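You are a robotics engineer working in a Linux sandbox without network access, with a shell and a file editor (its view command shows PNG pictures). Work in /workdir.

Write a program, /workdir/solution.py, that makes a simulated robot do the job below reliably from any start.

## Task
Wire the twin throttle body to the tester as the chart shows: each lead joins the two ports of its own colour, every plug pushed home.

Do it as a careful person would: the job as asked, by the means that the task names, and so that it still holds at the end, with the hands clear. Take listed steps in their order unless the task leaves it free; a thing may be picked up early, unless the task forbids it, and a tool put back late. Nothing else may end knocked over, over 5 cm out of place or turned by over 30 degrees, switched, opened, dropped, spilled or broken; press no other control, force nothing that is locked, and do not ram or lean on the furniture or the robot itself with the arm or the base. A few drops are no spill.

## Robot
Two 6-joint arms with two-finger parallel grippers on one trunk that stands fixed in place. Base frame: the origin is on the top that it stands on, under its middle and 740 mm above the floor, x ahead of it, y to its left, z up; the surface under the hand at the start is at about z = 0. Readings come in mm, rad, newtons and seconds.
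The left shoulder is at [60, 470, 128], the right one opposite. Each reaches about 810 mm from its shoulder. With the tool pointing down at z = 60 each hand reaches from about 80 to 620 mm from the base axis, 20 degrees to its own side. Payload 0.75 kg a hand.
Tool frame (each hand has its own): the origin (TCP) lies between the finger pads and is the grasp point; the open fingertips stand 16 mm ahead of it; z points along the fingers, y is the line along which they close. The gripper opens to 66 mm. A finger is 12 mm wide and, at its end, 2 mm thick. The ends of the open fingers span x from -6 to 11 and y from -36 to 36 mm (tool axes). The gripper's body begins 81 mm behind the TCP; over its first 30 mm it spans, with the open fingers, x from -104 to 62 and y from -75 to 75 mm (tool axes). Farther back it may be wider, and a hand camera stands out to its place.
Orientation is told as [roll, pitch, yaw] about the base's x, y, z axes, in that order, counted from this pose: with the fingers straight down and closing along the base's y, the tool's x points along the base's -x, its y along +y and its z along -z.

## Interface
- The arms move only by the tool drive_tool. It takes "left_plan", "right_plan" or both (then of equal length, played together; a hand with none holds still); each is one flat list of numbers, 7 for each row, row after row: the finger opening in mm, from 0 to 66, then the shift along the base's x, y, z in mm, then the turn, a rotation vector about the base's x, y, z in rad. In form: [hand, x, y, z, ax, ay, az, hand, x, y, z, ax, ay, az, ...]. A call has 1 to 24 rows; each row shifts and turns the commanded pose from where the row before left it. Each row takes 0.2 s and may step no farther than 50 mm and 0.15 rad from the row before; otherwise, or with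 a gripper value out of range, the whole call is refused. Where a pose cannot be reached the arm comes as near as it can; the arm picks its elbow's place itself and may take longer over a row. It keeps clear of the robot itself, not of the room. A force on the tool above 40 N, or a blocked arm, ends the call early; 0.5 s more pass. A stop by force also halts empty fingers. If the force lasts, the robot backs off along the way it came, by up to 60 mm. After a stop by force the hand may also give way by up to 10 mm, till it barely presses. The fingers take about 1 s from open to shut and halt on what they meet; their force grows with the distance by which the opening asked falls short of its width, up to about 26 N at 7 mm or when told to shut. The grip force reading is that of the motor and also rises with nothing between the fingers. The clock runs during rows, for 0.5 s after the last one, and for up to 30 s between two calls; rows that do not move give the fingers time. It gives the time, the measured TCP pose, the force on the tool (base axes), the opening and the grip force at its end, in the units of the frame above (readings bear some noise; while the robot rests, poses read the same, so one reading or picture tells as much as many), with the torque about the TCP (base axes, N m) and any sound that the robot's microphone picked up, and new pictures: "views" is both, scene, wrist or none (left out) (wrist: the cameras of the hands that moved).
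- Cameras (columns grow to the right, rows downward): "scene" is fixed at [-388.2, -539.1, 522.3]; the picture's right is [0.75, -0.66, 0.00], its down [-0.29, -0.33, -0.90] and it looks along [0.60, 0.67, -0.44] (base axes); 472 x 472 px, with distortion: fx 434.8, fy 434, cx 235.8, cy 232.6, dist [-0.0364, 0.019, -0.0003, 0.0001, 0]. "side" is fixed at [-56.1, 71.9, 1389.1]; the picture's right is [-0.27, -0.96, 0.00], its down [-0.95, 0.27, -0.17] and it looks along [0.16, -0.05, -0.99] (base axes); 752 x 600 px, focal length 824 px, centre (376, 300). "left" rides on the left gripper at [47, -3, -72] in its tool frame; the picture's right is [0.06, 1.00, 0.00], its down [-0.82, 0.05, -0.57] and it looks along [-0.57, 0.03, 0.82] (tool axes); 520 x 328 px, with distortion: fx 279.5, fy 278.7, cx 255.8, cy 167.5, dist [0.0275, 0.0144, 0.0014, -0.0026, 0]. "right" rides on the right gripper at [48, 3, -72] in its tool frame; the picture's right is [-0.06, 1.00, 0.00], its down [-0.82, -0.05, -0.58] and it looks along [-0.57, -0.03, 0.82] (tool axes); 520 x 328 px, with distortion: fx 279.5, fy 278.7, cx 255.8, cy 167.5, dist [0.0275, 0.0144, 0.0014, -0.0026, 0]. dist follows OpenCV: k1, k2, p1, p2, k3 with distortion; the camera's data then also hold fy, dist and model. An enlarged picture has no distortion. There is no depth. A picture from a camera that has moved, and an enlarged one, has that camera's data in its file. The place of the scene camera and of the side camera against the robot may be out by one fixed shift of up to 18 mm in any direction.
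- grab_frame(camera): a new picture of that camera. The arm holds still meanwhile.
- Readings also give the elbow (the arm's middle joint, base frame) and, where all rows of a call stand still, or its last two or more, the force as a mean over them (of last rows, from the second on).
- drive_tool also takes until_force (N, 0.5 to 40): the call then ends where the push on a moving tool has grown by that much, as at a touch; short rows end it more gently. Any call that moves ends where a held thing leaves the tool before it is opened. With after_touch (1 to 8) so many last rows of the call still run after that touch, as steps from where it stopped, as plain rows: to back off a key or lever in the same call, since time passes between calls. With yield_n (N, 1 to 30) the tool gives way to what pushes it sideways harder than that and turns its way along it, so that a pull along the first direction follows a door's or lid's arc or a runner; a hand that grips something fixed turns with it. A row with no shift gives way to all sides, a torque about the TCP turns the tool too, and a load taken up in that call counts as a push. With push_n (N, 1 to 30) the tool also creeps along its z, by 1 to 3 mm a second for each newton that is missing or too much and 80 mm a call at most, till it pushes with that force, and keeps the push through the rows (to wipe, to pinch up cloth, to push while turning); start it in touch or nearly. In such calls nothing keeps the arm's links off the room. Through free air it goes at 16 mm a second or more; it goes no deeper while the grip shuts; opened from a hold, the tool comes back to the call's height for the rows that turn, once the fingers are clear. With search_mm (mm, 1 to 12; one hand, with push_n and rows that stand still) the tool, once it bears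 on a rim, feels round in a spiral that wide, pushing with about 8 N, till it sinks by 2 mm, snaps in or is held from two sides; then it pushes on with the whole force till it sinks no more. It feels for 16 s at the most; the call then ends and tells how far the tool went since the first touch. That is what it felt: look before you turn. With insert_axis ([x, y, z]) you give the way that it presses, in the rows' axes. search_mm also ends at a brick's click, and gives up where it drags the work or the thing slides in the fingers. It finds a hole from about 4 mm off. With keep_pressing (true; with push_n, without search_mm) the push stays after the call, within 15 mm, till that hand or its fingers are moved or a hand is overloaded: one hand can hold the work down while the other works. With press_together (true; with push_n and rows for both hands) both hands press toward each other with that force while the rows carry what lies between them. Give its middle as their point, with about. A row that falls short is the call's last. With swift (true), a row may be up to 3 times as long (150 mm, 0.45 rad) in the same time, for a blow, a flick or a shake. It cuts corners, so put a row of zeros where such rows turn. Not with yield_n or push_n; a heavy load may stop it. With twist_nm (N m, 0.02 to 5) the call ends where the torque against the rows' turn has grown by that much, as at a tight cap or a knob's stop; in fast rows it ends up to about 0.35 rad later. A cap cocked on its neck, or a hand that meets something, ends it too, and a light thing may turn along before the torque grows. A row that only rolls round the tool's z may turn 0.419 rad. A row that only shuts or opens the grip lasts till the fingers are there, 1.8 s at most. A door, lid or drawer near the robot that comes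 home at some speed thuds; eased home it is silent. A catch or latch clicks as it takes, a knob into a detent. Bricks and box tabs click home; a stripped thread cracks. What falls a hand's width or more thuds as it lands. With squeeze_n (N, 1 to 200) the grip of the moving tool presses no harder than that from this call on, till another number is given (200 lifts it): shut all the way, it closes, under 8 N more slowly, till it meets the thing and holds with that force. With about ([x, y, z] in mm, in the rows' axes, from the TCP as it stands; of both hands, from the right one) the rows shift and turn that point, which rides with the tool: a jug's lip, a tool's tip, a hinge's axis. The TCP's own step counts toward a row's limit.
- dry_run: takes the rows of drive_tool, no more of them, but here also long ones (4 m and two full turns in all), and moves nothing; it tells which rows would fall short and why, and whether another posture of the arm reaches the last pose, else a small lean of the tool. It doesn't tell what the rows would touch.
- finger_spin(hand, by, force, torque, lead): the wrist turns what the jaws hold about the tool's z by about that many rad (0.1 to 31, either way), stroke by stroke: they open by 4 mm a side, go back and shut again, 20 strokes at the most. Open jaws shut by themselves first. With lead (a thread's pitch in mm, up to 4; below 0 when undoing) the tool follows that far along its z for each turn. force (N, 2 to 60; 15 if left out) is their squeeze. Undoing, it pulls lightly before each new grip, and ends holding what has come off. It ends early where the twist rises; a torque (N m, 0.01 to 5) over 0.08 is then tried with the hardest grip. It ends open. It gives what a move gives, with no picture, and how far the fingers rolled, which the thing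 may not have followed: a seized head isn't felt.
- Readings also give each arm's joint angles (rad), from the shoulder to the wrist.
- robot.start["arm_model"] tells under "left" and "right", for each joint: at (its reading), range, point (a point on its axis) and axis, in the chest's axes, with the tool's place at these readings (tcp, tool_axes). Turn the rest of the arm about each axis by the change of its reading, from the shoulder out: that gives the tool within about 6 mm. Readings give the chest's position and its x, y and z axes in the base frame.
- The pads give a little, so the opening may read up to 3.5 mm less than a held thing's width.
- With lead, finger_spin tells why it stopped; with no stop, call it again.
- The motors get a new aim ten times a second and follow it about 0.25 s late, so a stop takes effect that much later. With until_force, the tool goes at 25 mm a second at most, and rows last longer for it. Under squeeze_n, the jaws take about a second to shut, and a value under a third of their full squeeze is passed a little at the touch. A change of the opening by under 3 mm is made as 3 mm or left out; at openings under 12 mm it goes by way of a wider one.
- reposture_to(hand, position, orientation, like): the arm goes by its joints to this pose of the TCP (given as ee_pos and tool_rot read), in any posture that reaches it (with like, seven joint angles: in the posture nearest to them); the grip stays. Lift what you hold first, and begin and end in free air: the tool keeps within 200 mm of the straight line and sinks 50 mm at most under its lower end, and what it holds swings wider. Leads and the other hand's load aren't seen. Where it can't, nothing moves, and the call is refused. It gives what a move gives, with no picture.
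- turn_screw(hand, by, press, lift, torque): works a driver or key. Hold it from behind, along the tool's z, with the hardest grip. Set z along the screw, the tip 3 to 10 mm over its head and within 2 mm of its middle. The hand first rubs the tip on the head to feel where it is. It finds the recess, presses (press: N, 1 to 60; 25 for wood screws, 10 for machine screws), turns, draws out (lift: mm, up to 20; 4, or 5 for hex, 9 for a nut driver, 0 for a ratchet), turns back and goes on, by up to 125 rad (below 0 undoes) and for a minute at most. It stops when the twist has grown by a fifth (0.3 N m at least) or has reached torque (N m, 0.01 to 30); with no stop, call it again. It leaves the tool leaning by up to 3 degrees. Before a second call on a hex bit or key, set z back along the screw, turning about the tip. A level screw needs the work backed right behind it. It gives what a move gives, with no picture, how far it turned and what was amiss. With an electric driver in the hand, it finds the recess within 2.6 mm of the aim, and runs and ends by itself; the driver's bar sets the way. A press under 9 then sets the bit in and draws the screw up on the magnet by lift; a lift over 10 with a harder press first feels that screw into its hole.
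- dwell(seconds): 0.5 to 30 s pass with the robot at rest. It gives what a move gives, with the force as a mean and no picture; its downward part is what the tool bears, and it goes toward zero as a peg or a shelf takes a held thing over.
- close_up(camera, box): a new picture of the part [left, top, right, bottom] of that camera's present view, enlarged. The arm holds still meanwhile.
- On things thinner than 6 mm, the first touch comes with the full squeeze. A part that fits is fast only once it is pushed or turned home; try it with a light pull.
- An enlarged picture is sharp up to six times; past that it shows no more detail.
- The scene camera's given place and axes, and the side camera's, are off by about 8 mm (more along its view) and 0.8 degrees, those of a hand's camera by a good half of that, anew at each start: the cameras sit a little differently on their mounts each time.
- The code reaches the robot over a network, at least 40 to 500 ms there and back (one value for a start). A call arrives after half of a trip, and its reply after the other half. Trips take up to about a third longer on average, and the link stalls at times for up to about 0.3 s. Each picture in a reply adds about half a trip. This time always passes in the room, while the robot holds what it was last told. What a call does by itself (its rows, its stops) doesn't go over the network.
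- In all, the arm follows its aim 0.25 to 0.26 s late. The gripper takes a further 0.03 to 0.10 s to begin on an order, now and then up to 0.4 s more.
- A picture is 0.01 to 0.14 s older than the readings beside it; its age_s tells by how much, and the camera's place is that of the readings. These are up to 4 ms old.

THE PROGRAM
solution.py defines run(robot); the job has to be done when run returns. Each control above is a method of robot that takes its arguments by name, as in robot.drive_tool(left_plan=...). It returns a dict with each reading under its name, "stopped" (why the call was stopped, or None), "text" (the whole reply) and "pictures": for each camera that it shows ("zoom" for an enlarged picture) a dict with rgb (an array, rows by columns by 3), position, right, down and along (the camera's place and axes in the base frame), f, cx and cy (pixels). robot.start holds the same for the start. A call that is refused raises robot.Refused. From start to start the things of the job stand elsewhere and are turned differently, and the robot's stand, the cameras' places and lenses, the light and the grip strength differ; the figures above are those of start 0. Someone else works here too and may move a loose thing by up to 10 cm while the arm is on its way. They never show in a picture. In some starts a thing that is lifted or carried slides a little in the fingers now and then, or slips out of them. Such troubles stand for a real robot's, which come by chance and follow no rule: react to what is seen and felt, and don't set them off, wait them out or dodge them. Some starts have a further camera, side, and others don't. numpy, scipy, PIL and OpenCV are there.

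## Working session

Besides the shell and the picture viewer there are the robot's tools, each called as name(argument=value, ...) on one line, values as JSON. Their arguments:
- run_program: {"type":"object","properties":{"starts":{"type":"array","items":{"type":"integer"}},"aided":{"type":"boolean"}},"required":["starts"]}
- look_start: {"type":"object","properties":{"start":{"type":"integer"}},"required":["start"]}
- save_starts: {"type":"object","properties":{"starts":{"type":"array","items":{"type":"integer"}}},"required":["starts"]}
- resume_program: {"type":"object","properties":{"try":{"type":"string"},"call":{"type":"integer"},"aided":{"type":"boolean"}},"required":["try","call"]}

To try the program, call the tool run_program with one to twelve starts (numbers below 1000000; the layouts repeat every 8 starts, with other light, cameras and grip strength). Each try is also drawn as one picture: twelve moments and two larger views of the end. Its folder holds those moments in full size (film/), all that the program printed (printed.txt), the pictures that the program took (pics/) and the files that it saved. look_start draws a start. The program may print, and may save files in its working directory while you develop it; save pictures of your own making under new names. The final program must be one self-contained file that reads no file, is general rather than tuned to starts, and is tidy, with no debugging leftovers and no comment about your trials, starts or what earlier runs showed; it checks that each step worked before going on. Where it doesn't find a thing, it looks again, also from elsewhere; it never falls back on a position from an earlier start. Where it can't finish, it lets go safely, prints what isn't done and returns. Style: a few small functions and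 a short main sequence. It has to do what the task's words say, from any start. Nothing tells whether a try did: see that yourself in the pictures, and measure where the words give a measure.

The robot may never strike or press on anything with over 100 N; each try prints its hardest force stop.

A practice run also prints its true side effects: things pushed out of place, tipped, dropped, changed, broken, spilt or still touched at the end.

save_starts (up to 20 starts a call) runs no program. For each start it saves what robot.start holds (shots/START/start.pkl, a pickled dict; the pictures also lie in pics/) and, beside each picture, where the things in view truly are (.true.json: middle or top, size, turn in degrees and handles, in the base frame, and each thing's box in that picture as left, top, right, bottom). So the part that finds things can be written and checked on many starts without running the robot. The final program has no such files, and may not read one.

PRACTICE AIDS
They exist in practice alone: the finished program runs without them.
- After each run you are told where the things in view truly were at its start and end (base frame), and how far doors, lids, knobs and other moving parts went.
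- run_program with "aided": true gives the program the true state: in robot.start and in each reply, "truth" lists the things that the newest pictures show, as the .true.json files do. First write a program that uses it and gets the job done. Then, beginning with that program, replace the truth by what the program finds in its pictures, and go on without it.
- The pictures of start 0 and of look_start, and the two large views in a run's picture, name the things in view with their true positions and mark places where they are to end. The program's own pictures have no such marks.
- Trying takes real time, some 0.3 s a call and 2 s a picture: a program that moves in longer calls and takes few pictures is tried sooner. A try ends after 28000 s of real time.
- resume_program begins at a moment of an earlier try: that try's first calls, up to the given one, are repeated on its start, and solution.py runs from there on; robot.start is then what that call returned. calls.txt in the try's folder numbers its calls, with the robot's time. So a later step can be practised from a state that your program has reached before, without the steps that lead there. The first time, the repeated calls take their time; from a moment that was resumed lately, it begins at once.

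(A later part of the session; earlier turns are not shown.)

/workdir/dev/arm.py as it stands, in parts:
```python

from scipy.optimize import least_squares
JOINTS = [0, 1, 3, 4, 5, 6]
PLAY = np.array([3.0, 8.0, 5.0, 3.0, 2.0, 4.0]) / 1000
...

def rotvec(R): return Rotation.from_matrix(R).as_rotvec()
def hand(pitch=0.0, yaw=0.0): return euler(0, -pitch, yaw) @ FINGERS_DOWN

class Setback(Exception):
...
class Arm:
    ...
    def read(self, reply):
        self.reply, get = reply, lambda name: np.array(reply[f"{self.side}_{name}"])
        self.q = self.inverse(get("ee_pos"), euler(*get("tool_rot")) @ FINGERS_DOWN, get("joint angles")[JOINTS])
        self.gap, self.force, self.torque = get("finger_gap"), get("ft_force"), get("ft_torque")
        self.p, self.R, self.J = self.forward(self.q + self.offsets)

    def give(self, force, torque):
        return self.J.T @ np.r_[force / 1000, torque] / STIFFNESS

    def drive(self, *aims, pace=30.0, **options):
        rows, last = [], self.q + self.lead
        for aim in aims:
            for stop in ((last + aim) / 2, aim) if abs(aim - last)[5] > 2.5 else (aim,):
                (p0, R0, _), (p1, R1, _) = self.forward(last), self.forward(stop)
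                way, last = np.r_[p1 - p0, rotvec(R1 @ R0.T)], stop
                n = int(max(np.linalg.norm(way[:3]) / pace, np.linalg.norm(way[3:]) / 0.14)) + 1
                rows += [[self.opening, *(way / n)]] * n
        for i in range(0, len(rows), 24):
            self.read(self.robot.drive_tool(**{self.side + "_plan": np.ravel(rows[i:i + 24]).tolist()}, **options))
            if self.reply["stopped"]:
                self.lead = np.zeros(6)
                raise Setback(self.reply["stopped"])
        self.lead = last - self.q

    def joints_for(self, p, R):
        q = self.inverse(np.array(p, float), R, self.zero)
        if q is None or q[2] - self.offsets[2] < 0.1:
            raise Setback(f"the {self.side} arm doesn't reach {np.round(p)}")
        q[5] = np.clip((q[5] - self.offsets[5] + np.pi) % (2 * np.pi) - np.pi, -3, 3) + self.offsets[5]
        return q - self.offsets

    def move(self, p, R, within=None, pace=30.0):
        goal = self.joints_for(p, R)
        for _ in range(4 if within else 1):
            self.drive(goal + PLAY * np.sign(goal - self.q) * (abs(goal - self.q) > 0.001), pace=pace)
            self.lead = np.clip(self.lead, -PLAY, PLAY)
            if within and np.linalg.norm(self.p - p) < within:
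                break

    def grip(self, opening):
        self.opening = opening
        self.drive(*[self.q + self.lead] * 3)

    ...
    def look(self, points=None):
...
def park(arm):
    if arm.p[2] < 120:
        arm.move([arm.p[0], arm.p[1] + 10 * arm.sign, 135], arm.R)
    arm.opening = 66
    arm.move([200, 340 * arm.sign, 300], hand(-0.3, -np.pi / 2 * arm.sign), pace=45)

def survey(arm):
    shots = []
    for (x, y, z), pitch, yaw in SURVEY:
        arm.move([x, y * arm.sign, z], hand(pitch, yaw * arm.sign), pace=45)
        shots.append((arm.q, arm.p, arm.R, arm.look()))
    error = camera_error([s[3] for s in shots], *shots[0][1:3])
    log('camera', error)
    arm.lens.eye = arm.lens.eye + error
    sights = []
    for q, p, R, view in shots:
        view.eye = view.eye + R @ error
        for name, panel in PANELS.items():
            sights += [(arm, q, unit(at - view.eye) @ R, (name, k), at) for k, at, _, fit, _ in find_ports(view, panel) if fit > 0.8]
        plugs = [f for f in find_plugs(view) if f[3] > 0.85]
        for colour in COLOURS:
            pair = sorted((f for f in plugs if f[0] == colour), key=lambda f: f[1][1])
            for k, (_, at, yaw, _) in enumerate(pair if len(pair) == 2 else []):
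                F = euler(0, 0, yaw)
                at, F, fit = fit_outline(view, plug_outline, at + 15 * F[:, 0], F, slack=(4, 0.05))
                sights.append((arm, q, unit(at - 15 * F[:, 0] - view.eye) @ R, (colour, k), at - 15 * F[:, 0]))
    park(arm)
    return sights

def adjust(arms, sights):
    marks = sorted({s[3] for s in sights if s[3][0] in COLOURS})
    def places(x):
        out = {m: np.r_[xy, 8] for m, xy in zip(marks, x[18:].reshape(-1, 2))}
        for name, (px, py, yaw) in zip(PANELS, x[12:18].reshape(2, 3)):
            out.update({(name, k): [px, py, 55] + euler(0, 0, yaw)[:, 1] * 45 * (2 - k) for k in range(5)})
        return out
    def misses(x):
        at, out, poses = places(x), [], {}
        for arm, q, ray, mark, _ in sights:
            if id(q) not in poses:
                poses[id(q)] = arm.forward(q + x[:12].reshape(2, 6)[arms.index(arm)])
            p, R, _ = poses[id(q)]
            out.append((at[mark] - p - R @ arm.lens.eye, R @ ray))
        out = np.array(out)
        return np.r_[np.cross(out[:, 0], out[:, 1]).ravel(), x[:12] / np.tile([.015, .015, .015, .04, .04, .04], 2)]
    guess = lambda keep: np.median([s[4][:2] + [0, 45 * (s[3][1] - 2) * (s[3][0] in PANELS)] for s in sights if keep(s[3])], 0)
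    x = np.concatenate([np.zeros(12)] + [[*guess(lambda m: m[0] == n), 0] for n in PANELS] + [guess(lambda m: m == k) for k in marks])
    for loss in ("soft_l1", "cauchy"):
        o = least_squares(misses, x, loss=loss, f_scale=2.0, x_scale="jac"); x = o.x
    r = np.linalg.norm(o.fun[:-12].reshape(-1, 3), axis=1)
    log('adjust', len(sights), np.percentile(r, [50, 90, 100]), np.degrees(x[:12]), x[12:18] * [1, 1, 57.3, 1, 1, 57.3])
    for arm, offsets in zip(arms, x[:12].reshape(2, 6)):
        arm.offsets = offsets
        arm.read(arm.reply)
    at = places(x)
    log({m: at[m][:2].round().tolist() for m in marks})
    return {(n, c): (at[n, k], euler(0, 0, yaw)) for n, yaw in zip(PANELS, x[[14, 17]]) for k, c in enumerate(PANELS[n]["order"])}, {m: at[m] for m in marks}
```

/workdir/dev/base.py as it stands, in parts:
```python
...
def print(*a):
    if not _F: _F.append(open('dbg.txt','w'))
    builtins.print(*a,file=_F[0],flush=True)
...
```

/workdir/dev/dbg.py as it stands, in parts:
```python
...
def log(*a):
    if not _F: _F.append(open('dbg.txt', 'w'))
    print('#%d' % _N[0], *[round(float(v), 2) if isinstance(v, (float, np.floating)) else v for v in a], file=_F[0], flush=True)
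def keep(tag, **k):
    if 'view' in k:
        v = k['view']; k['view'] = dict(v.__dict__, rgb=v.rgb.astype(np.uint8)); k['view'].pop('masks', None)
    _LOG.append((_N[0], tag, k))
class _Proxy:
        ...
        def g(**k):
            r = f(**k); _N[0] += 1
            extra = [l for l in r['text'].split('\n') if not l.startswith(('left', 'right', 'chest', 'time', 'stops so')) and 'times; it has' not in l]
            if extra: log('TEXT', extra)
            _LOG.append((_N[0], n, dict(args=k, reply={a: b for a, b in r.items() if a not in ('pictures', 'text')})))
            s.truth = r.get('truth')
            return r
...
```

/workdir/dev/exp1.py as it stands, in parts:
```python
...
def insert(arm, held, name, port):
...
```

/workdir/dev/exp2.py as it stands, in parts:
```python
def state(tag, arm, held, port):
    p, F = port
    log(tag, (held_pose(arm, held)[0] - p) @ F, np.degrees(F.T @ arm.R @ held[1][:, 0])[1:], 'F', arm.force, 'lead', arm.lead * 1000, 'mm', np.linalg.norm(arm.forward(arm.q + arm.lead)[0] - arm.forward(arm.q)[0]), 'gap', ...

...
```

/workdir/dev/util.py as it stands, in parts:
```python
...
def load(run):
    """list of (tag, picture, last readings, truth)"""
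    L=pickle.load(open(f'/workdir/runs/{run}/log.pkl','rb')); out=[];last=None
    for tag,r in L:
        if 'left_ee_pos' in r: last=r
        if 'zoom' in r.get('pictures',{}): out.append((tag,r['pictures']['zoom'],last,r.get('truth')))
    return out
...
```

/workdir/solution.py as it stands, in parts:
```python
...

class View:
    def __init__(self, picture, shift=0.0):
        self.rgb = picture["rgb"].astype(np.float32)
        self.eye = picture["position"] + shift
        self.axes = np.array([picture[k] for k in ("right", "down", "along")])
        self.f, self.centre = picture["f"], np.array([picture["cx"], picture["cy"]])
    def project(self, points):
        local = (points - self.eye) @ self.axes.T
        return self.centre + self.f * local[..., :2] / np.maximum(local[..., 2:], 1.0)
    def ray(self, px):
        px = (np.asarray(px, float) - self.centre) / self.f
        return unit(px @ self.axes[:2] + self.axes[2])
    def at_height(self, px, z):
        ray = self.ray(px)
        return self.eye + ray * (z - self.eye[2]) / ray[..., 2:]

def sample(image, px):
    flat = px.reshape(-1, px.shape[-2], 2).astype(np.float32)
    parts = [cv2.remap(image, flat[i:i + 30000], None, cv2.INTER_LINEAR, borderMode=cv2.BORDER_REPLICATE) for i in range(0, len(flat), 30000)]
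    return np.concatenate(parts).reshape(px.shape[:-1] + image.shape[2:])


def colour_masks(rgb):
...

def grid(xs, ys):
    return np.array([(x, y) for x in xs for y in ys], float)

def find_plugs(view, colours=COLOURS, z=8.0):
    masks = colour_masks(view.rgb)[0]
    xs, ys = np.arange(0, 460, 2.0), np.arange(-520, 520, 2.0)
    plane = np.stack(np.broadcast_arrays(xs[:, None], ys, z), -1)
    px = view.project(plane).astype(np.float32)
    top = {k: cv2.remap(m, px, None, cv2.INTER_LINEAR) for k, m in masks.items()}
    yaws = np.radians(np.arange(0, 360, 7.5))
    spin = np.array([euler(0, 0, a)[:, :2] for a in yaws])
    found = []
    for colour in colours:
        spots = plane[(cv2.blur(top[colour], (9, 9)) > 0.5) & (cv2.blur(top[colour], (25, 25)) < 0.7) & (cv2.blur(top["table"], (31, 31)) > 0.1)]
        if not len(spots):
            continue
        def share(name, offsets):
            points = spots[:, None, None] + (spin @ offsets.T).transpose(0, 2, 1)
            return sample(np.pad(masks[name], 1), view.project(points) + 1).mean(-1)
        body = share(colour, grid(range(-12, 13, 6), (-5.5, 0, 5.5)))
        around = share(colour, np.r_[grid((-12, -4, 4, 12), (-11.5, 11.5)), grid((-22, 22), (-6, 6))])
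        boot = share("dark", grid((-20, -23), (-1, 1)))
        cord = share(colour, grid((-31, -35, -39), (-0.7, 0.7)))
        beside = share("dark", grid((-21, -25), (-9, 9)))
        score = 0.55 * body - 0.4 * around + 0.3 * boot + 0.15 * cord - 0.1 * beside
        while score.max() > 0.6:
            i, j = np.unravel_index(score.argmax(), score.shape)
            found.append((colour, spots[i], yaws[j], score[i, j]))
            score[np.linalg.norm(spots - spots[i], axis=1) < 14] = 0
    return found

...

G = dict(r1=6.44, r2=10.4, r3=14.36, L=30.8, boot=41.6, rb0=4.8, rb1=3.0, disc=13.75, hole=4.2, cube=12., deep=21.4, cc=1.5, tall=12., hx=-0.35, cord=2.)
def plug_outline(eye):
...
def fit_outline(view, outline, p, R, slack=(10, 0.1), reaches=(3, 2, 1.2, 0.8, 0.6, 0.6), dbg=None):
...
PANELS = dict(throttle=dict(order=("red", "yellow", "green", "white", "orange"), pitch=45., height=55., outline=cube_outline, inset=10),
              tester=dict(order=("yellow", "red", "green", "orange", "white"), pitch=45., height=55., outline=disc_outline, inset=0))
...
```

```bash
cd /workdir/dev; cat > vis.py <<'E'
"""Wires the twin throttle body to the tester. Lengths are in mm, angles in rad, forces in N.

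A pose is a point p and a rotation F (R for a hand). A plug's pose lies on its front face with x
along the pin; a port's pose lies on its face with x into the hole: at home the two coincide.
"""
from dataclasses import dataclass
from itertools import permutations, product

import cv2
import numpy as np
from numpy.linalg import norm
from scipy.optimize import least_squares
from scipy.spatial.transform import Rotation

COLOURS = ("red", "orange", "yellow", "green", "white")
FINGERS_DOWN = np.diag([-1.0, 1.0, -1.0])
def turn(v): return Rotation.from_rotvec(v).as_matrix()
def rotvec(R): return Rotation.from_matrix(R).as_rotvec()
def unit(v): return v / norm(v, axis=-1, keepdims=True)
def euler(*a): return Rotation.from_euler("xyz", a).as_matrix()
def heading(R): return np.arctan2(R[1, 0], R[0, 0])
def grid(*axes): return np.array(list(product(*axes)), float)
E
python3 - <<'E'
o=open('old/vis.py').read()
o=o[o.index('class View'):].replace('np.linalg.norm','norm')
o=o.replace("G = dict(r1=6.43, r2=10.39, r3=14.35, L=30.7, boot=41.86, rb0=4.72, rb1=2.88,","G = dict(r1=6.44, r2=10.4, r3=14.36, L=30.8, boot=41.6, rb0=4.8, rb1=3.0,")
o=o.replace("def grid(xs, ys):\n    return np.array([(x, y) for x in xs for y in ys], float)\n\n","""@dataclass(eq=False)
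class Plug:
    colour: str
    p: np.ndarray
    F: np.ndarray
    score: float = 1.0

    @property
    def middle(self):
        return self.p - 15 * self.F[:, 0]

""")
o=o.replace("found.append((colour, spots[i], yaws[j], score[i, j]))","found.append(Plug(colour, spots[i] + 15 * spin[j, :, 0], euler(0, 0, yaws[j]), score[i, j]))")
open('vis.py','a').write('\n'+o)
s=open('arm.py').read().replace('np.linalg.norm','norm')
s=s.replace("from scipy.optimize import least_squares\n","").replace("def rotvec(R): return Rotation.from_matrix(R).as_rotvec()\n","")
s=s.replace("def hand(pitch=0.0, yaw=0.0): return euler(0, -pitch, yaw)","def hand(pitch=0.0, yaw=0.0, roll=0.0): return euler(roll, -pitch, yaw)")
s=s.replace("q[2] - self.offsets[2] < 0.1","q[2] < 0.3")
s=s.replace("[200, 340 * arm.sign, 300], hand(-0.3,","[190, 330 * arm.sign, 320], hand(-0.15,")
s=s.replace("""        plugs = [f for f in find_plugs(view) if f[3] > 0.85]
        for colour in COLOURS:
            pair = sorted((f for f in plugs if f[0] == colour), key=lambda f: f[1][1])
            for k, (_, at, yaw, _) in enumerate(pair if len(pair) == 2 else []):
                F = euler(0, 0, yaw)
                at, F, fit = fit_outline(view, plug_outline, at + 15 * F[:, 0], F, slack=(4, 0.05))
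                sights.append((arm, q, unit(at - 15 * F[:, 0] - view.eye) @ R, (colour, k), at - 15 * F[:, 0]))
""","""        plugs = [plug for plug in find_plugs(view) if plug.score > 0.85]
        for colour in COLOURS:
            pair = sorted((plug for plug in plugs if plug.colour == colour), key=lambda plug: plug.p[1])
            for k, plug in enumerate(pair if len(pair) == 2 else []):
                plug.p, plug.F, _ = fit_outline(view, plug_outline, plug.p, plug.F, slack=(4, 0.05))
                sights.append((arm, q, unit(plug.middle - view.eye) @ R, (colour, k), plug.middle))
""")
s=s[:s.index("    log({m: at[m]")]+"""    return [Port(n, c, at[n, k], euler(0, 0, yaw), arms[int(at[n, k][1] < 0)]) for n, yaw in zip(PANELS, x[[14, 17]]) for k, c in enumerate(PANELS[n]["order"])]

@dataclass(eq=False)
class Port:
    panel: str
    colour: str
    p: np.ndarray
    F: np.ndarray
    arm: Arm
    state: str = "empty"
    setbacks: int = 0
"""
open('arm.py','w').write(s)
E
cat > job.py <<'E'

FINGER_OUTLINE = [(x * (6 + 0.1 * s), y * (16 + 0.42 * s), 16 - s) for s in (0, 20, 40, 55, 75, 97) for x in (-1, 1) for y in (-1, 1)]
HAND_OUTLINE = np.vstack([FINGER_OUTLINE, grid((-104, -75, -45, 62), (-24, 24), (-81,))])

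def around(p, F, xs, r):
    return p + grid(xs, (-r, r), (0,)) @ F.T

def clearance(points, ports):
    """Distance of each point from the panels, the plugs in them and the robot's mast."""
    boxes = [(ports[2].p, ports[2].F, (0, -115, -60), (110, 115, 30)), (ports[7].p, ports[7].F, (0, -128, -60), (120, 128, 53)),
             (np.zeros(3), np.eye(3), (-40, -35, 0), (35, 35, 500))]
    boxes += [(port.p, port.F, (-40, -8, -8), (0, 8, 8)) for port in ports if port.state != "empty"]
    return np.min([np.maximum(low - (points - p) @ F, (points - p) @ F - high).max(-1) for p, F, low, high in boxes], 0)

def loose_plugs(view, ports, colours=COLOURS):
    def in_the_open(plug):
        line_of_sight = plug.middle + np.outer(np.arange(0, 150, 4), unit(view.eye - plug.middle))
        return clearance(line_of_sight, ports).min() > 2
    return [plug for plug in find_plugs(view, colours) if in_the_open(plug)]

def scan(arms, ports):
    views = [arm.look() for arm in arms]
    for v in views: keep('scan', view=v)
    plugs = []
    for plug in sorted((plug for view in views for plug in loose_plugs(view, ports)), key=lambda plug: -plug.score):
        if all(norm(plug.middle - other.middle) > 22 for other in plugs if other.colour == plug.colour):
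            plugs.append(plug)
    log('scan', ' '.join('%s(%d,%d,%d)%.2f' % (g.colour[0], *g.middle[:2], np.degrees(heading(g.F)), g.score) for g in plugs))
    return views, plugs

def covers(port, ports, spot):
    """How much the lead would be in the way over a spot of the table once it hangs from this port."""
    across = next(other.p - port.p for other in ports if other.colour == port.colour and other is not port) @ port.F[:, 1] / 2
    t = np.linspace(0, 1, 20)
    lead = np.c_[-20 - (np.sqrt(225 ** 2 - across ** 2) + 20) * np.sin(t * np.pi / 2), across * t ** 3]
    gaps = norm(lead - ((spot - port.p) @ port.F)[:2], axis=1)
    return ((2 - t) * np.exp(-(gaps / 35) ** 2)).max()

def next_job(plugs, ports):
    leads = []
    for colour in COLOURS:
        empty = [port for port in ports if port.colour == colour and port.state == "empty"]
        ends = sorted([plug for plug in plugs if plug.colour == colour][:len(empty)], key=lambda plug: -plug.middle[1])
        leads += [list(zip(ends, empty))] if ends else []
    if not leads:
        raise Setback("no loose plug is in view")
    def cost(first, second):
        spots = [second[0].middle] + ([] if reaches(second[1].arm, second[0], ports) else [np.array([170, 0, 8])])
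        return sum(covers(first[1], ports, spot) for spot in spots) + first[1].setbacks
    table = [[sum(cost(a, b) for a in first for b in second) + 3 * len(first) for second in leads] for first in leads]
    order = min(permutations(range(len(leads))), key=lambda o: sum(table[a][b] for i, a in enumerate(o) for b in o[i + 1:]))
    lead = leads[order[0]]
    log('order', [leads[i][0][0].colour for i in order])
    return min(lead, key=lambda job: sum(covers(job[1], ports, o[0].middle) for o in lead if o is not job) + norm(job[0].p - job[1].p) / 300 + job[1].setbacks)

def grasp_point(plug, R, back=0.0, behind=20.0):
    return plug.p - behind * plug.F[:, 0] - (11.5 + back) * R[:, 2]

def grasp_turn(plug, ports):
    """The hand's orientation over a plug: nearly upright, leaning away from what stands near."""
    def cost(lean):
        R = hand(lean[0], heading(plug.F), lean[1])
        room = clearance(grasp_point(plug, R) + HAND_OUTLINE @ R.T, ports).min()
        return max(10 - room, 0) + 10 * abs(lean[0] - 0.2) + 25 * abs(lean[1])
    pitch, roll = min(product((-0.2, 0, 0.1, 0.2, 0.35, 0.5), (-0.25, -0.12, 0, 0.12, 0.25)), key=cost)
    return hand(pitch, heading(plug.F), roll)

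def reaches(arm, plug, ports):
    R = grasp_turn(plug, ports)
    try:
        arm.joints_for(grasp_point(plug, R, 90) - [0, 15 * arm.sign, 0], R)
    except Setback:
        return False
    return True

def refit(view, plug, slack=(6, 0.1)):
    """Corrects a plug's pose from a near picture; tells whether the plug was made out."""
    best = plug.p, plug.F, 0.55
    for shift in grid((0, -3, 3, -6, 6, -9, 9), (0, -3, 3), (0,)):
        best = max(best, fit_outline(view, plug_outline, plug.p + plug.F @ shift, plug.F, slack), key=lambda fit: fit[2])
        if best[2] > 0.8:
            break
    plug.p, plug.F, plug.score = best
    keep('plug', view=view, p=plug.p, F=plug.F)
    return plug.score > 0.55

def sight(arm, plug, ports):
    R = grasp_turn(plug, ports)
    arm.opening = 40
    arm.move(grasp_point(plug, R, 90), R, pace=45)
    view = arm.look(around(plug.middle, plug.F, (-70, 70), 70)); keep('gaze', view=view)
    near = [other for other in loose_plugs(view, ports, [plug.colour]) if norm(other.middle - plug.middle) < 45]
    log('gaze', plug.middle, [(g.middle, round(float(g.score), 2)) for g in near])
    if not near:
        raise Setback(f"the {plug.colour} plug isn't where it was seen")
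    plug = max(near, key=lambda other: other.score - norm(other.middle - plug.middle) / 100)
    refit(view, plug, (3, 0.05))
    return plug

def take(arm, plug, R_of, behind=20.0):
    arm.opening = 28
    for back, within in ((35, 4), (14, 1.5), (0, 1.2)):
        R = R_of(plug)
        arm.move(grasp_point(plug, R, back, behind), R, within, pace=20)
        refit(arm.look(around(plug.p, plug.F, (-55, 20), 22)), plug)
        log('take', back, plug.p, np.degrees([heading(plug.F), plug.F[2, 0]]), plug.score, 'lean', R[:, 2], 'miss', arm.p - grasp_point(plug, R, back, behind), arm.force)
    arm.grip(0); log('gap', arm.gap)
    arm.held = (plug.p - arm.p) @ arm.R * [1, 0, 1], arm.R.T @ plug.F

def pick(arm, plug, ports):
    plug = sight(arm, plug, ports)
    take(arm, plug, lambda plug: grasp_turn(plug, ports))
    if not 12 < arm.gap < 17:
        arm.held = None
        raise Setback("bad grip")
    arm.move(arm.p - 85 * arm.R[:, 2], arm.R, pace=20)
    if arm.p[0] > 235:
        arm.move([225, *arm.p[1:]], arm.R)
    see_held(arm, plug)
    return plug

def held_pose(arm):
    return arm.p + arm.R @ arm.held[0], arm.R @ arm.held[1]

def see_held(arm, plug, also=np.empty((0, 3))):
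    if arm.gap < 12:
        arm.held = None
        raise Setback("the plug slipped out")
    plug.p, plug.F = held_pose(arm)
    view = arm.look(np.r_[around(plug.p, plug.F, (-48, 20), 14), also])
    if not refit(view, plug, (4, 0.15)):
        raise Setback("the held plug isn't made out")
    arm.held = (plug.p - arm.p) @ arm.R, arm.R.T @ plug.F
    log('held', arm.held[0], arm.held[1][:, 0] * 57.3, plug.score, arm.gap)
    return view

def carry_pose(arm, p, F):
    axis = arm.held[1][:, 0]
    side = unit(np.array([0, 1, 0]) - axis[1] * axis)
    R = F @ np.array([axis, side, np.cross(axis, side)])
    return p - R @ arm.held[0], R

def line_up(arm, plug, port):
    arm.move(*carry_pose(arm, port.p + port.F @ [-45, 0, 40], port.F))
    p0 = port.p
    for k, off in enumerate(([-32, 0, -2], [-22, 0, 0], [-16, 0, 0], [-13, 0, 0], [-9, 0, 0])):
        arm.move(*carry_pose(arm, port.p + port.F @ off, port.F), within=2 if k == 0 else None, pace=15)
        view = see_held(arm, plug, around(port.p + [0, 0, 18], port.F, (15,), 20))
        p1, F1, fit = fit_outline(view, PANELS[port.panel]["outline"], port.p, port.F, (3 if k < 2 else 1, 0.02), (3, 2, 1.2, .8, .6) if k == 0 else (1.5, 1, .6, .6)); keep('port', view=view, p=p1, F=F1, name=port.panel)
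        log('port', p1 - p0, np.degrees(rotvec(F1 @ port.F.T)), fit, 'plug at', (plug.p - p1) @ port.F, 'F', arm.force)
        if fit > 0.55:
            port.p = p1

def depth(arm, port):
    return (held_pose(arm)[0] - port.p) @ port.F[:, 0]

def pressing(arm, port, force):
    push = force * port.F[:, 0]
    goal = arm.joints_for(*carry_pose(arm, port.p + port.F[:, 0] * depth(arm, port), port.F))
    return goal + arm.give(push, np.cross(arm.R @ arm.held[0] / 1000, push))

def push_home(arm, port):
    for force in (7, 13, 17, 20, 23, 26, 29, 32, 35):
        try:
            arm.drive(*[pressing(arm, port, min(force, 18))] * 2, *[pressing(arm, port, force)] * 2, pace=48)
        except Setback:
            pass
        snapped = "snap" in arm.reply["text"]
        log('push', force, (held_pose(arm)[0] - port.p) @ port.F, arm.force, snapped)
        if snapped or not -10.8 < depth(arm, port) < 2:
            break
    arm.drive(pressing(arm, port, 0))
    arm.held = None
    arm.grip(26)
    log('PUSHED', port.panel, port.colour, force, snapped)
    return snapped

def inspect(arm, port):
    plug = Plug(port.colour, port.p, port.F)
    view = arm.look(around(port.p, port.F, (-55, 40), 22))
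    seen = refit(view, plug)
    p, F, fit = fit_outline(view, PANELS[port.panel]["outline"], port.p, port.F, (2, 0.02)); keep('port', view=view, p=p, F=F, name=port.panel)
    log('inspect', port.panel, port.colour, (plug.p - port.p) @ port.F, (plug.p - p) @ port.F, plug.score, fit)
    port.state = "empty" if not seen else "home" if (plug.p - port.p) @ port.F[:, 0] > -3 else "seated"

def free_spot(arms, views, ports, plugs):
    spots = grid(range(130, 231, 10), range(-70, 71, 10), (8,))
    patch = grid(range(-24, 25, 4), range(-20, 21, 4), (0,))
    bare = np.mean([sample(colour_masks(view.rgb)[0]["table"], view.project(spots[:, None] + patch)).mean(1) for view in views], 0)
    cost = -5 * bare + abs(spots[:, 1]) / 200 + abs(spots[:, 0] - 180) / 400
    cost += [sum(covers(port, ports, spot) for port in ports if port.state != "empty") + sum(3 * np.exp(-(norm(plug.middle - spot) / 35) ** 2) for plug in plugs) for spot in spots]
    log('spot', spots[cost.argmin()], cost.min())
    return spots[cost.argmin()]

def set_down(arm, plug, spot):
    plug.p, plug.F = spot + [15, 0, 0], np.eye(3)
    for height in (80, 5):
        arm.move(*carry_pose(arm, plug.p + [0, 0, height], plug.F), pace=25)
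    arm.held = None
    arm.grip(28)

def clear_away(arm):
    if arm.held:
        arm.move([min(arm.p[0], 200), arm.p[1], 25], arm.R, pace=15)
        arm.held = None
    if arm.opening < 26:
        arm.grip(26)
    if arm.p[2] < 110:
        arm.move(arm.p - arm.R[:, 2] * (120 - arm.p[2]), arm.R)
    park(arm)

def wire_next(arms, ports):
    views, plugs = scan(arms, ports)
    plug, port = next_job(plugs, ports)
    log('JOB', plug.colour, plug.middle, port.panel, port.arm.side)
    port.setbacks += 1
    if not reaches(port.arm, plug, ports):
        helper = arms[1 - arms.index(port.arm)]
        spot = free_spot(arms, views, ports, [other for other in plugs if other is not plug])
        plug = pick(helper, plug, ports)
        set_down(helper, plug, spot)
        clear_away(helper)
    plug = pick(port.arm, plug, ports)
    line_up(port.arm, plug, port)
    push_home(port.arm, port)
    inspect(port.arm, port)

def run(robot):
    arms = [Arm(robot, "left"), Arm(robot, "right")]
    for arm in arms: park(arm)
    ports = adjust(arms, survey(arms[0]) + survey(arms[1]))
    for _ in range(14):
        try:
            wire_next(arms, ports)
        except Setback as trouble:
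            log('SETBACK', trouble)
        for arm in arms:
            if arm.p[2] < 280: clear_away(arm)
        if all(port.state != "empty" for port in ports):
            break
    scan(arms, ports)
    print(''.join(port.state[0] for port in ports))
E
cat > mk.sh <<'E'
cd /workdir/dev; cat vis.py arm.py job.py dbg.py > ../solution.py; python3 -m pyflakes ../solution.py 2>/dev/null | head; python3 -c "import ast;ast.parse(open('../solution.py').read())"
E
sh mk.sh; cat > plan_test.py <<'E'
import sys,pickle,json,glob; sys.path.insert(0,'/workdir')
import solution as S
from solution import *
S.log=lambda *a: print(*a,end=' ')
for s in range(8):
    class R: start=pickle.load(open(f'/workdir/shots/{s}/start.pkl','rb'))
    arms=[Arm(R,'left'),Arm(R,'right')]
    T=max(([t for t in json.load(open(f))['things'] if t['name']=='test plug'] for f in glob.glob(f'../shots/{s}/pics/*.true.json')),key=len)
    plugs=[]
    for i,t in enumerate(T):
        F=euler(0,0,np.radians((t['yaw']+180)%180-90)); plugs.append(Plug(['red','yellow','green','white','orange'][i//2],np.array(t['centre'])+15*F[:,0],F))
    yc={0:125,3:125,5:125,1:25,6:25,7:25,2:225,4:225}[s]
    ports=[Port(n,c,np.array([285,yc-300*j+45*(2-k),55.]),np.eye(3),arms[int(yc-300*j+45*(2-k)<0)]) for j,n in enumerate(PANELS) for k,c in enumerate(PANELS[n]['order'])]
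    plug,port=next_job(plugs,ports); print(s,port.panel,[tuple((g.F.T@grasp_turn(g,ports)[:,2])[:2].round(1).tolist()) for g in plugs])
E
time python3 plan_test.py
```

```text
order ['yellow', 'orange', 'white', 'green', 'red'] 0 throttle [(0.1, 0.0), (-0.2, -0.2), (0.3, -0.0), (0.3, -0.0), (0.2, 0.0), (0.2, 0.0), (0.2, -0.0), (0.2, -0.0), (0.2, -0.0), (0.2, -0.0)]
order ['yellow', 'red', 'white', 'green', 'orange'] 1 throttle [(0.2, 0.0), (0.2, 0.0), (0.2, 0.0), (0.2, 0.0), (0.2, 0.0), (0.2, 0.0), (0.3, 0.0), (0.3, -0.0), (0.2, -0.0), (0.2, 0.0)]
order ['green', 'white', 'orange', 'yellow', 'red'] 2 throttle [(0.2, 0.0), (0.2, 0.0), (0.2, -0.0), (0.3, -0.0), (0.2, 0.0), (0.2, 0.0), (0.2, 0.0), (0.2, 0.0), (0.2, -0.0), (0.2, -0.0)]
order ['green', 'white', 'orange', 'yellow', 'red'] 3 throttle [(0.2, -0.0), (0.2, -0.0), (0.2, 0.0), (0.2, 0.0), (0.2, -0.0), (0.2, -0.0), (0.2, 0.0), (0.2, 0.0), (0.3, 0.0), (0.3, 0.0)]
order ['green', 'white', 'red', 'yellow', 'orange'] 4 throttle [(0.2, -0.0), (0.2, 0.0), (0.2, -0.0), (0.2, -0.0), (0.2, 0.0), (0.2, -0.0), (0.2, -0.0), (0.2, -0.0), (0.2, -0.0), (0.2, -0.0)]
order ['yellow', 'red', 'green', 'white', 'orange'] 5 throttle [(0.2, 0.0), (-0.0, -0.2), (0.2, 0.0), (0.2, 0.0), (0.2, -0.0), (0.2, 0.0), (0.2, 0.0), (0.2, 0.0), (0.3, -0.0), (0.2, -0.0)]
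order ['yellow', 'red', 'green', 'white', 'orange'] 6 throttle [(0.2, 0.0), (0.2, 0.0), (0.2, -0.0), (0.2, -0.0), (0.2, 0.0), (0.2, 0.0), (0.2, -0.0), (0.2, -0.0), (0.3, -0.0), (0.3, -0.0)]
order ['yellow', 'red', 'green', 'white', 'orange'] 7 tester [(0.2, -0.0), (0.2, -0.0), (0.2, 0.0), (0.2, -0.0), (0.2, -0.0), (0.2, -0.0), (0.2, -0.0), (0.2, -0.0), (0.3, 0.0), (0.3, -0.0)]
real	0m3.356s
user	0m3.400s
sys	0m0.084s
```

run_program(starts=[0,2,3,6])

```text
start 0: the program ran to its end; ended at 787 s after 562 calls; force stops 3, the hardest at 48 N; side effects: none; picture: runs/013_start0/film.png
truly, at the start (base frame, mm): test lead middle [181.0, 232.0, 4.0]; test plug middle [289.0, 306.0, 8.0], turned -55.0 degrees; test plug middle [314.0, 270.0, 8.0], turned -56.0 degrees; test lead middle [128.0, -215.0, 3.0]; test plug middle [224.0, -117.0, 8.0], turned -54.0 degrees; test plug middle [250.0, -152.0, 8.0], turned -54.0 degrees; test lead middle [50.0, 184.0, 4.0]; test plug middle [181.0, 224.0, 8.0], turned -82.0 degrees; test plug middle [187.0, 181.0, 8.0], turned -84.0 degrees; test lead middle [-26.0, -149.0, 2.0]; test plug middle [109.0, -129.0, 8.0], turned -91.0 degrees; test plug middle [108.0, -173.0, 8.0], turned -91.0 degrees; test lead middle [117.0, 148.0, 3.0]; test plug middle [254.0, 119.0, 8.0], turned -112.0 degrees; test plug middle [231.0, 80.0, 8.0], turned -105.0 degrees; wiring chart middle [612.0, 103.0, 133.0], turned -93.0 degrees
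truly, at the end (base frame, mm): test lead middle [230.0, 2.0, 49.0]; test plug middle [269.0, -130.0, 54.0], turned -93.0 degrees; test plug middle [269.0, 213.0, 55.0], turned -86.0 degrees; test lead middle [135.0, -53.0, 7.0]; test plug middle [257.0, -114.0, 8.0], turned -120.0 degrees; test plug middle [246.0, -128.0, 8.0], turned -114.0 degrees; test lead middle [236.0, -72.0, 51.0]; test plug middle [269.0, 124.0, 55.0], turned -86.0 degrees; test plug middle [269.0, -174.0, 54.0], turned -80.0 degrees; test lead middle [177.0, -91.0, 29.0]; test plug middle [269.0, 80.0, 55.0], turned -90.0 degrees; test plug middle [268.0, -265.0, 56.0], turned -91.0 degrees; test lead middle [221.0, -84.0, 19.0]; test plug middle [269.0, -218.0, 55.0], turned -94.0 degrees; test plug middle [274.0, 72.0, 8.0], turned -1.0 degrees
hehheehhhh

start 2: the program ran to its end; ended at 311 s after 323 calls; force stops 0; side effects: none; picture: runs/013_start2/film.png
truly, at the start (base frame, mm): test lead middle [119.0, 260.0, 3.0]; test plug middle [252.0, 295.0, 8.0], turned -84.0 degrees; test plug middle [256.0, 252.0, 8.0], turned -84.0 degrees; test lead middle [119.0, -101.0, 3.0]; test plug middle [215.0, -4.0, 8.0], turned -54.0 degrees; test plug middle [241.0, -40.0, 8.0], turned -54.0 degrees; test lead middle [73.0, 146.0, 4.0]; test plug middle [203.0, 193.0, 8.0], turned -79.0 degrees; test plug middle [209.0, 154.0, 8.0], turned -80.0 degrees; test lead middle [37.0, -177.0, 4.0]; test plug middle [165.0, -128.0, 8.0], turned -77.0 degrees; test plug middle [175.0, -171.0, 8.0], turned -79.0 degrees; test lead middle [57.0, 92.0, 4.0]; test plug middle [190.0, 93.0, 8.0], turned -101.0 degrees; test plug middle [189.0, 48.0, 8.0], turned -101.0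 degrees; wiring chart middle [577.0, 221.0, 133.0], turned -93.0 degrees
truly, at the end (base frame, mm): test lead middle [119.0, 260.0, 3.0]; test plug middle [252.0, 295.0, 8.0], turned -84.0 degrees; test plug middle [256.0, 252.0, 8.0], turned -84.0 degrees; test lead middle [117.0, -93.0, 3.0]; test plug middle [220.0, -1.0, 8.0], turned -55.0 degrees; test plug middle [241.0, -39.0, 8.0], turned -54.0 degrees; test lead middle [172.0, 91.0, 38.0]; test plug middle [269.0, 225.0, 55.0], turned -90.0 degrees; test plug middle [269.0, -75.0, 55.0], turned -91.0 degrees; test lead middle [178.0, 8.0, 29.0]; test plug middle [269.0, 180.0, 55.0], turned -90.0 degrees; test plug middle [269.0, -165.0, 56.0], turned -90.0 degrees; test lead middle [146.0, 184.0, 18.0]; test plug middle [269.0, 135.0, 55.0], turned -91.0 degrees; test plug middle [205.0, 57.0, 8.0], turned -132.0 degrees; wiring chart middle [577.0, 221.0, 133.0], turned -93.0 degrees
CRASH ^^^^^^^^^^^^^^^^^^^^^^^^^^^^^^^^^^^^^^^^^^^^^
  File "solution.py", line 286, in move
    goal = self.joints_for(p, R)
  File "solution.py", line 281, in joints_for
    raise Setback(f"the {self.side} arm doesn't reach {np.round(p)}")
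<run_path>.Setback: the right arm doesn't reach [170.  84. 114.]

start 3: the program ran to its end; ended at 821 s after 561 calls; force stops 0; side effects: none; picture: runs/013_start3/film.png
truly, at the start (base frame, mm): test lead middle [90.0, 288.0, 3.0]; test plug middle [218.0, 240.0, 8.0], turned -120.0 degrees; test plug middle [197.0, 202.0, 8.0], turned -120.0 degrees; test lead middle [19.0, -118.0, 3.0]; test plug middle [154.0, -90.0, 8.0], turned -88.0 degrees; test plug middle [155.0, -134.0, 8.0], turned -88.0 degrees; test lead middle [98.0, 124.0, 3.0]; test plug middle [235.0, 129.0, 8.0], turned -97.0 degrees; test plug middle [229.0, 85.0, 8.0], turned -97.0 degrees; test lead middle [-16.0, -229.0, 2.0]; test plug middle [110.0, -175.0, 8.0], turned -77.0 degrees; test plug middle [120.0, -218.0, 8.0], turned -77.0 degrees; test lead middle [121.0, -100.0, 4.0]; test plug middle [257.0, -78.0, 8.0], turned -90.0 degrees; test plug middle [257.0, -122.0, 8.0], turned -90.0 degrees; wiring chart middle [579.0, 27.0, 133.0], turned -104.0 degrees
truly, at the end (base frame, mm): test lead middle [177.0, 44.0, 31.0]; test plug middle [269.0, 215.0, 55.0], turned -91.0 degrees; test plug middle [269.0, -130.0, 55.0], turned -90.0 degrees; test lead middle [157.0, 41.0, 20.0]; test plug middle [269.0, 170.0, 54.0], turned -89.0 degrees; test plug middle [269.0, -84.0, 54.0], turned -92.0 degrees; test lead middle [169.0, -35.0, 30.0]; test plug middle [269.0, 125.0, 55.0], turned -89.0 degrees; test plug middle [269.0, -174.0, 55.0], turned -91.0 degrees; test lead middle [177.0, -87.0, 25.0]; test plug middle [269.0, 80.0, 55.0], turned -89.0 degrees; test plug middle [269.0, -264.0, 55.0], turned -91.0 degrees; test lead middle [160.0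, -84.0, 27.0]; test plug middle [269.0, 35.0, 55.0], turned -90.0 degrees; test plug middle [269.0, -220.0, 56.0], turned -91.0 degrees
hhhhhhhhhh

start 6: the program ran to its end; ended at 606 s after 531 calls; force stops 1, the hardest at 49 N; side effects: none; picture: runs/013_start6/film.png
truly, at the start (base frame, mm): test lead middle [113.0, 132.0, 3.0]; test plug middle [248.0, 108.0, 8.0], turned -109.0 degrees; test plug middle [234.0, 67.0, 8.0], turned -109.0 degrees; test lead middle [43.0, -242.0, 3.0]; test plug middle [164.0, -210.0, 8.0], turned -66.0 degrees; test plug middle [182.0, -250.0, 8.0], turned -66.0 degrees; test lead middle [91.0, -103.0, 4.0]; test plug middle [196.0, -19.0, 8.0], turned -61.0 degrees; test plug middle [219.0, -49.0, 8.0], turned -65.0 degrees; test lead middle [-33.0, -284.0, 1.0]; test plug middle [104.0, -276.0, 8.0], turned -96.0 degrees; test plug middle [99.0, -320.0, 8.0], turned -96.0 degrees; test lead middle [119.0, -152.0, 3.0]; test plug middle [253.0, -139.0, 8.0], turned -93.0 degrees; test plug middle [255.0, -183.0, 8.0], turned -95.0 degrees
truly, at the end (base frame, mm): test lead middle [174.0, -62.0, 33.0]; test plug middle [269.0, 115.0, 55.0], turned -89.0 degrees; test plug middle [269.0, -229.0, 55.0], turned -91.0 degrees; test lead middle [162.0, -58.0, 29.0]; test plug middle [269.0, 70.0, 55.0], turned -89.0 degrees; test plug middle [269.0, -185.0, 54.0], turned -89.0 degrees; test lead middle [169.0, -117.0, 29.0]; test plug middle [269.0, 25.0, 55.0], turned -90.0 degrees; test plug middle [269.0, -275.0, 56.0], turned -91.0 degrees; test lead middle [147.0, -181.0, 9.0]; test plug middle [230.0, -16.0, 10.0], turned -58.0 degrees; test plug middle [259.0, -350.0, 8.0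], turned -141.0 degrees; test lead middle [118.0, -91.0, 13.0]; test plug middle [269.0, -65.0, 55.0], turned -90.0 degrees; test plug middle [202.0, -188.0, 10.0], turned -96.0 degrees
hhhehhhhee
```

```bash
cd /workdir/runs; for s in 0 6; do echo == $s; grep -E "JOB|SETBACK|PUSHED|spot|real" 013_start$s/dbg.txt | cut -c1-130; done; cd ../dev; python3 show.py 013_start0 top
```

```text
== 0
#34 JOB yellow [ 254. -148.    8.] tester right
#64 PUSHED tester yellow 7 False
#70 JOB orange [258. 120.   8.] throttle left
#101 PUSHED throttle orange 7 False
#107 JOB white [ 114. -126.    8.] throttle left
#107 spot [150. -10.   8.] -4.84
#153 SETBACK the held plug isn't made out
#160 JOB green [188. 220.   8.] throttle left
#197 PUSHED throttle green 32 True
#203 JOB green [236. 170.   8.] tester right
#203 spot [150. -10.   8.] -4.81
#264 PUSHED tester green 29 True
#270 JOB red [204. 218.   8.] tester right
#270 spot [160. -60.   8.] -4.61
#328 PUSHED tester red 20 True
#334 JOB red [192. 122.   8.] throttle left
#370 PUSHED throttle red 29 True
#376 JOB yellow [240. -40.   8.] throttle left
#378 SETBACK the yellow plug isn't where it was seen
#383 JOB orange [260.  34.   8.] tester right
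#424 PUSHED tester orange 20 True
#430 JOB orange [276.  76.   8.] throttle left
#442 SETBACK stopped in row 2 (left hand): the force on the tool passed its limit at 44 N (the readings are from after the stop); 
#447 JOB orange [276.  68.   8.] throttle left
#459 SETBACK stopped in row 1 (left hand): the force on the tool passed its limit at 48 N (the readings are from after the stop); 
#464 JOB white [ 158. -210.    8.] tester right
#503 PUSHED tester white 35 False
#509 JOB white [212.  74.   8.] throttle left
#546 PUSHED throttle white 23 True
#552 JOB yellow [ 268. -116.    8.] throttle left
#552 spot [210.   0.   8.] -4.48
#557 SETBACK stopped in row 1 (right hand): the force on the tool passed its limit at 42 N (the readings are from after the stop);
#562 real time 2429.19
== 6
#34 JOB yellow [ 162. -210.    8.] throttle left
#34 spot [150.  50.   8.] -4.62
#94 PUSHED throttle yellow 23 True
#100 JOB yellow [ 138. -230.    8.] tester right
#137 PUSHED tester yellow 26 True
#143 JOB red [240. 114.   8.] throttle left
#180 PUSHED throttle red 20 True
#186 JOB red [234.  66.   8.] tester right
#186 spot [190.  30.   8.] -2.97
#240 PUSHED tester red 20 True
#246 JOB green [216. -16.   8.] throttle left
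#281 PUSHED throttle green 23 True
#287 JOB green [252. -44.   8.] tester right
#324 PUSHED tester green 20 True
#330 JOB white [ 102. -274.    8.] throttle right
#360 PUSHED throttle white 7 False
#366 JOB orange [ 270. -138.    8.] throttle right
#406 PUSHED throttle orange 35 True
#412 JOB orange [ 252. -184.    8.] tester right
#429 SETBACK the held plug isn't made out
#436 JOB orange [ 222. -176.    8.] tester right
#452 SETBACK the held plug isn't made out
#459 JOB white [ 102. -312.    8.] tester right
#497 PUSHED tester white 35 False
#503 JOB orange [232. -24.   8.] tester right
#505 SETBACK the orange plug isn't where it was seen
#510 JOB white [ 256. -346.    8.] tester right
#519 SETBACK stopped in row 2 (right hand): the force on the tool passed its limit at 49 N (the readings are from after the stop);
#524 JOB orange [234. -28.   8.] tester right
#526 SETBACK the orange plug isn't where it was seen
#531 real time 987.34
```

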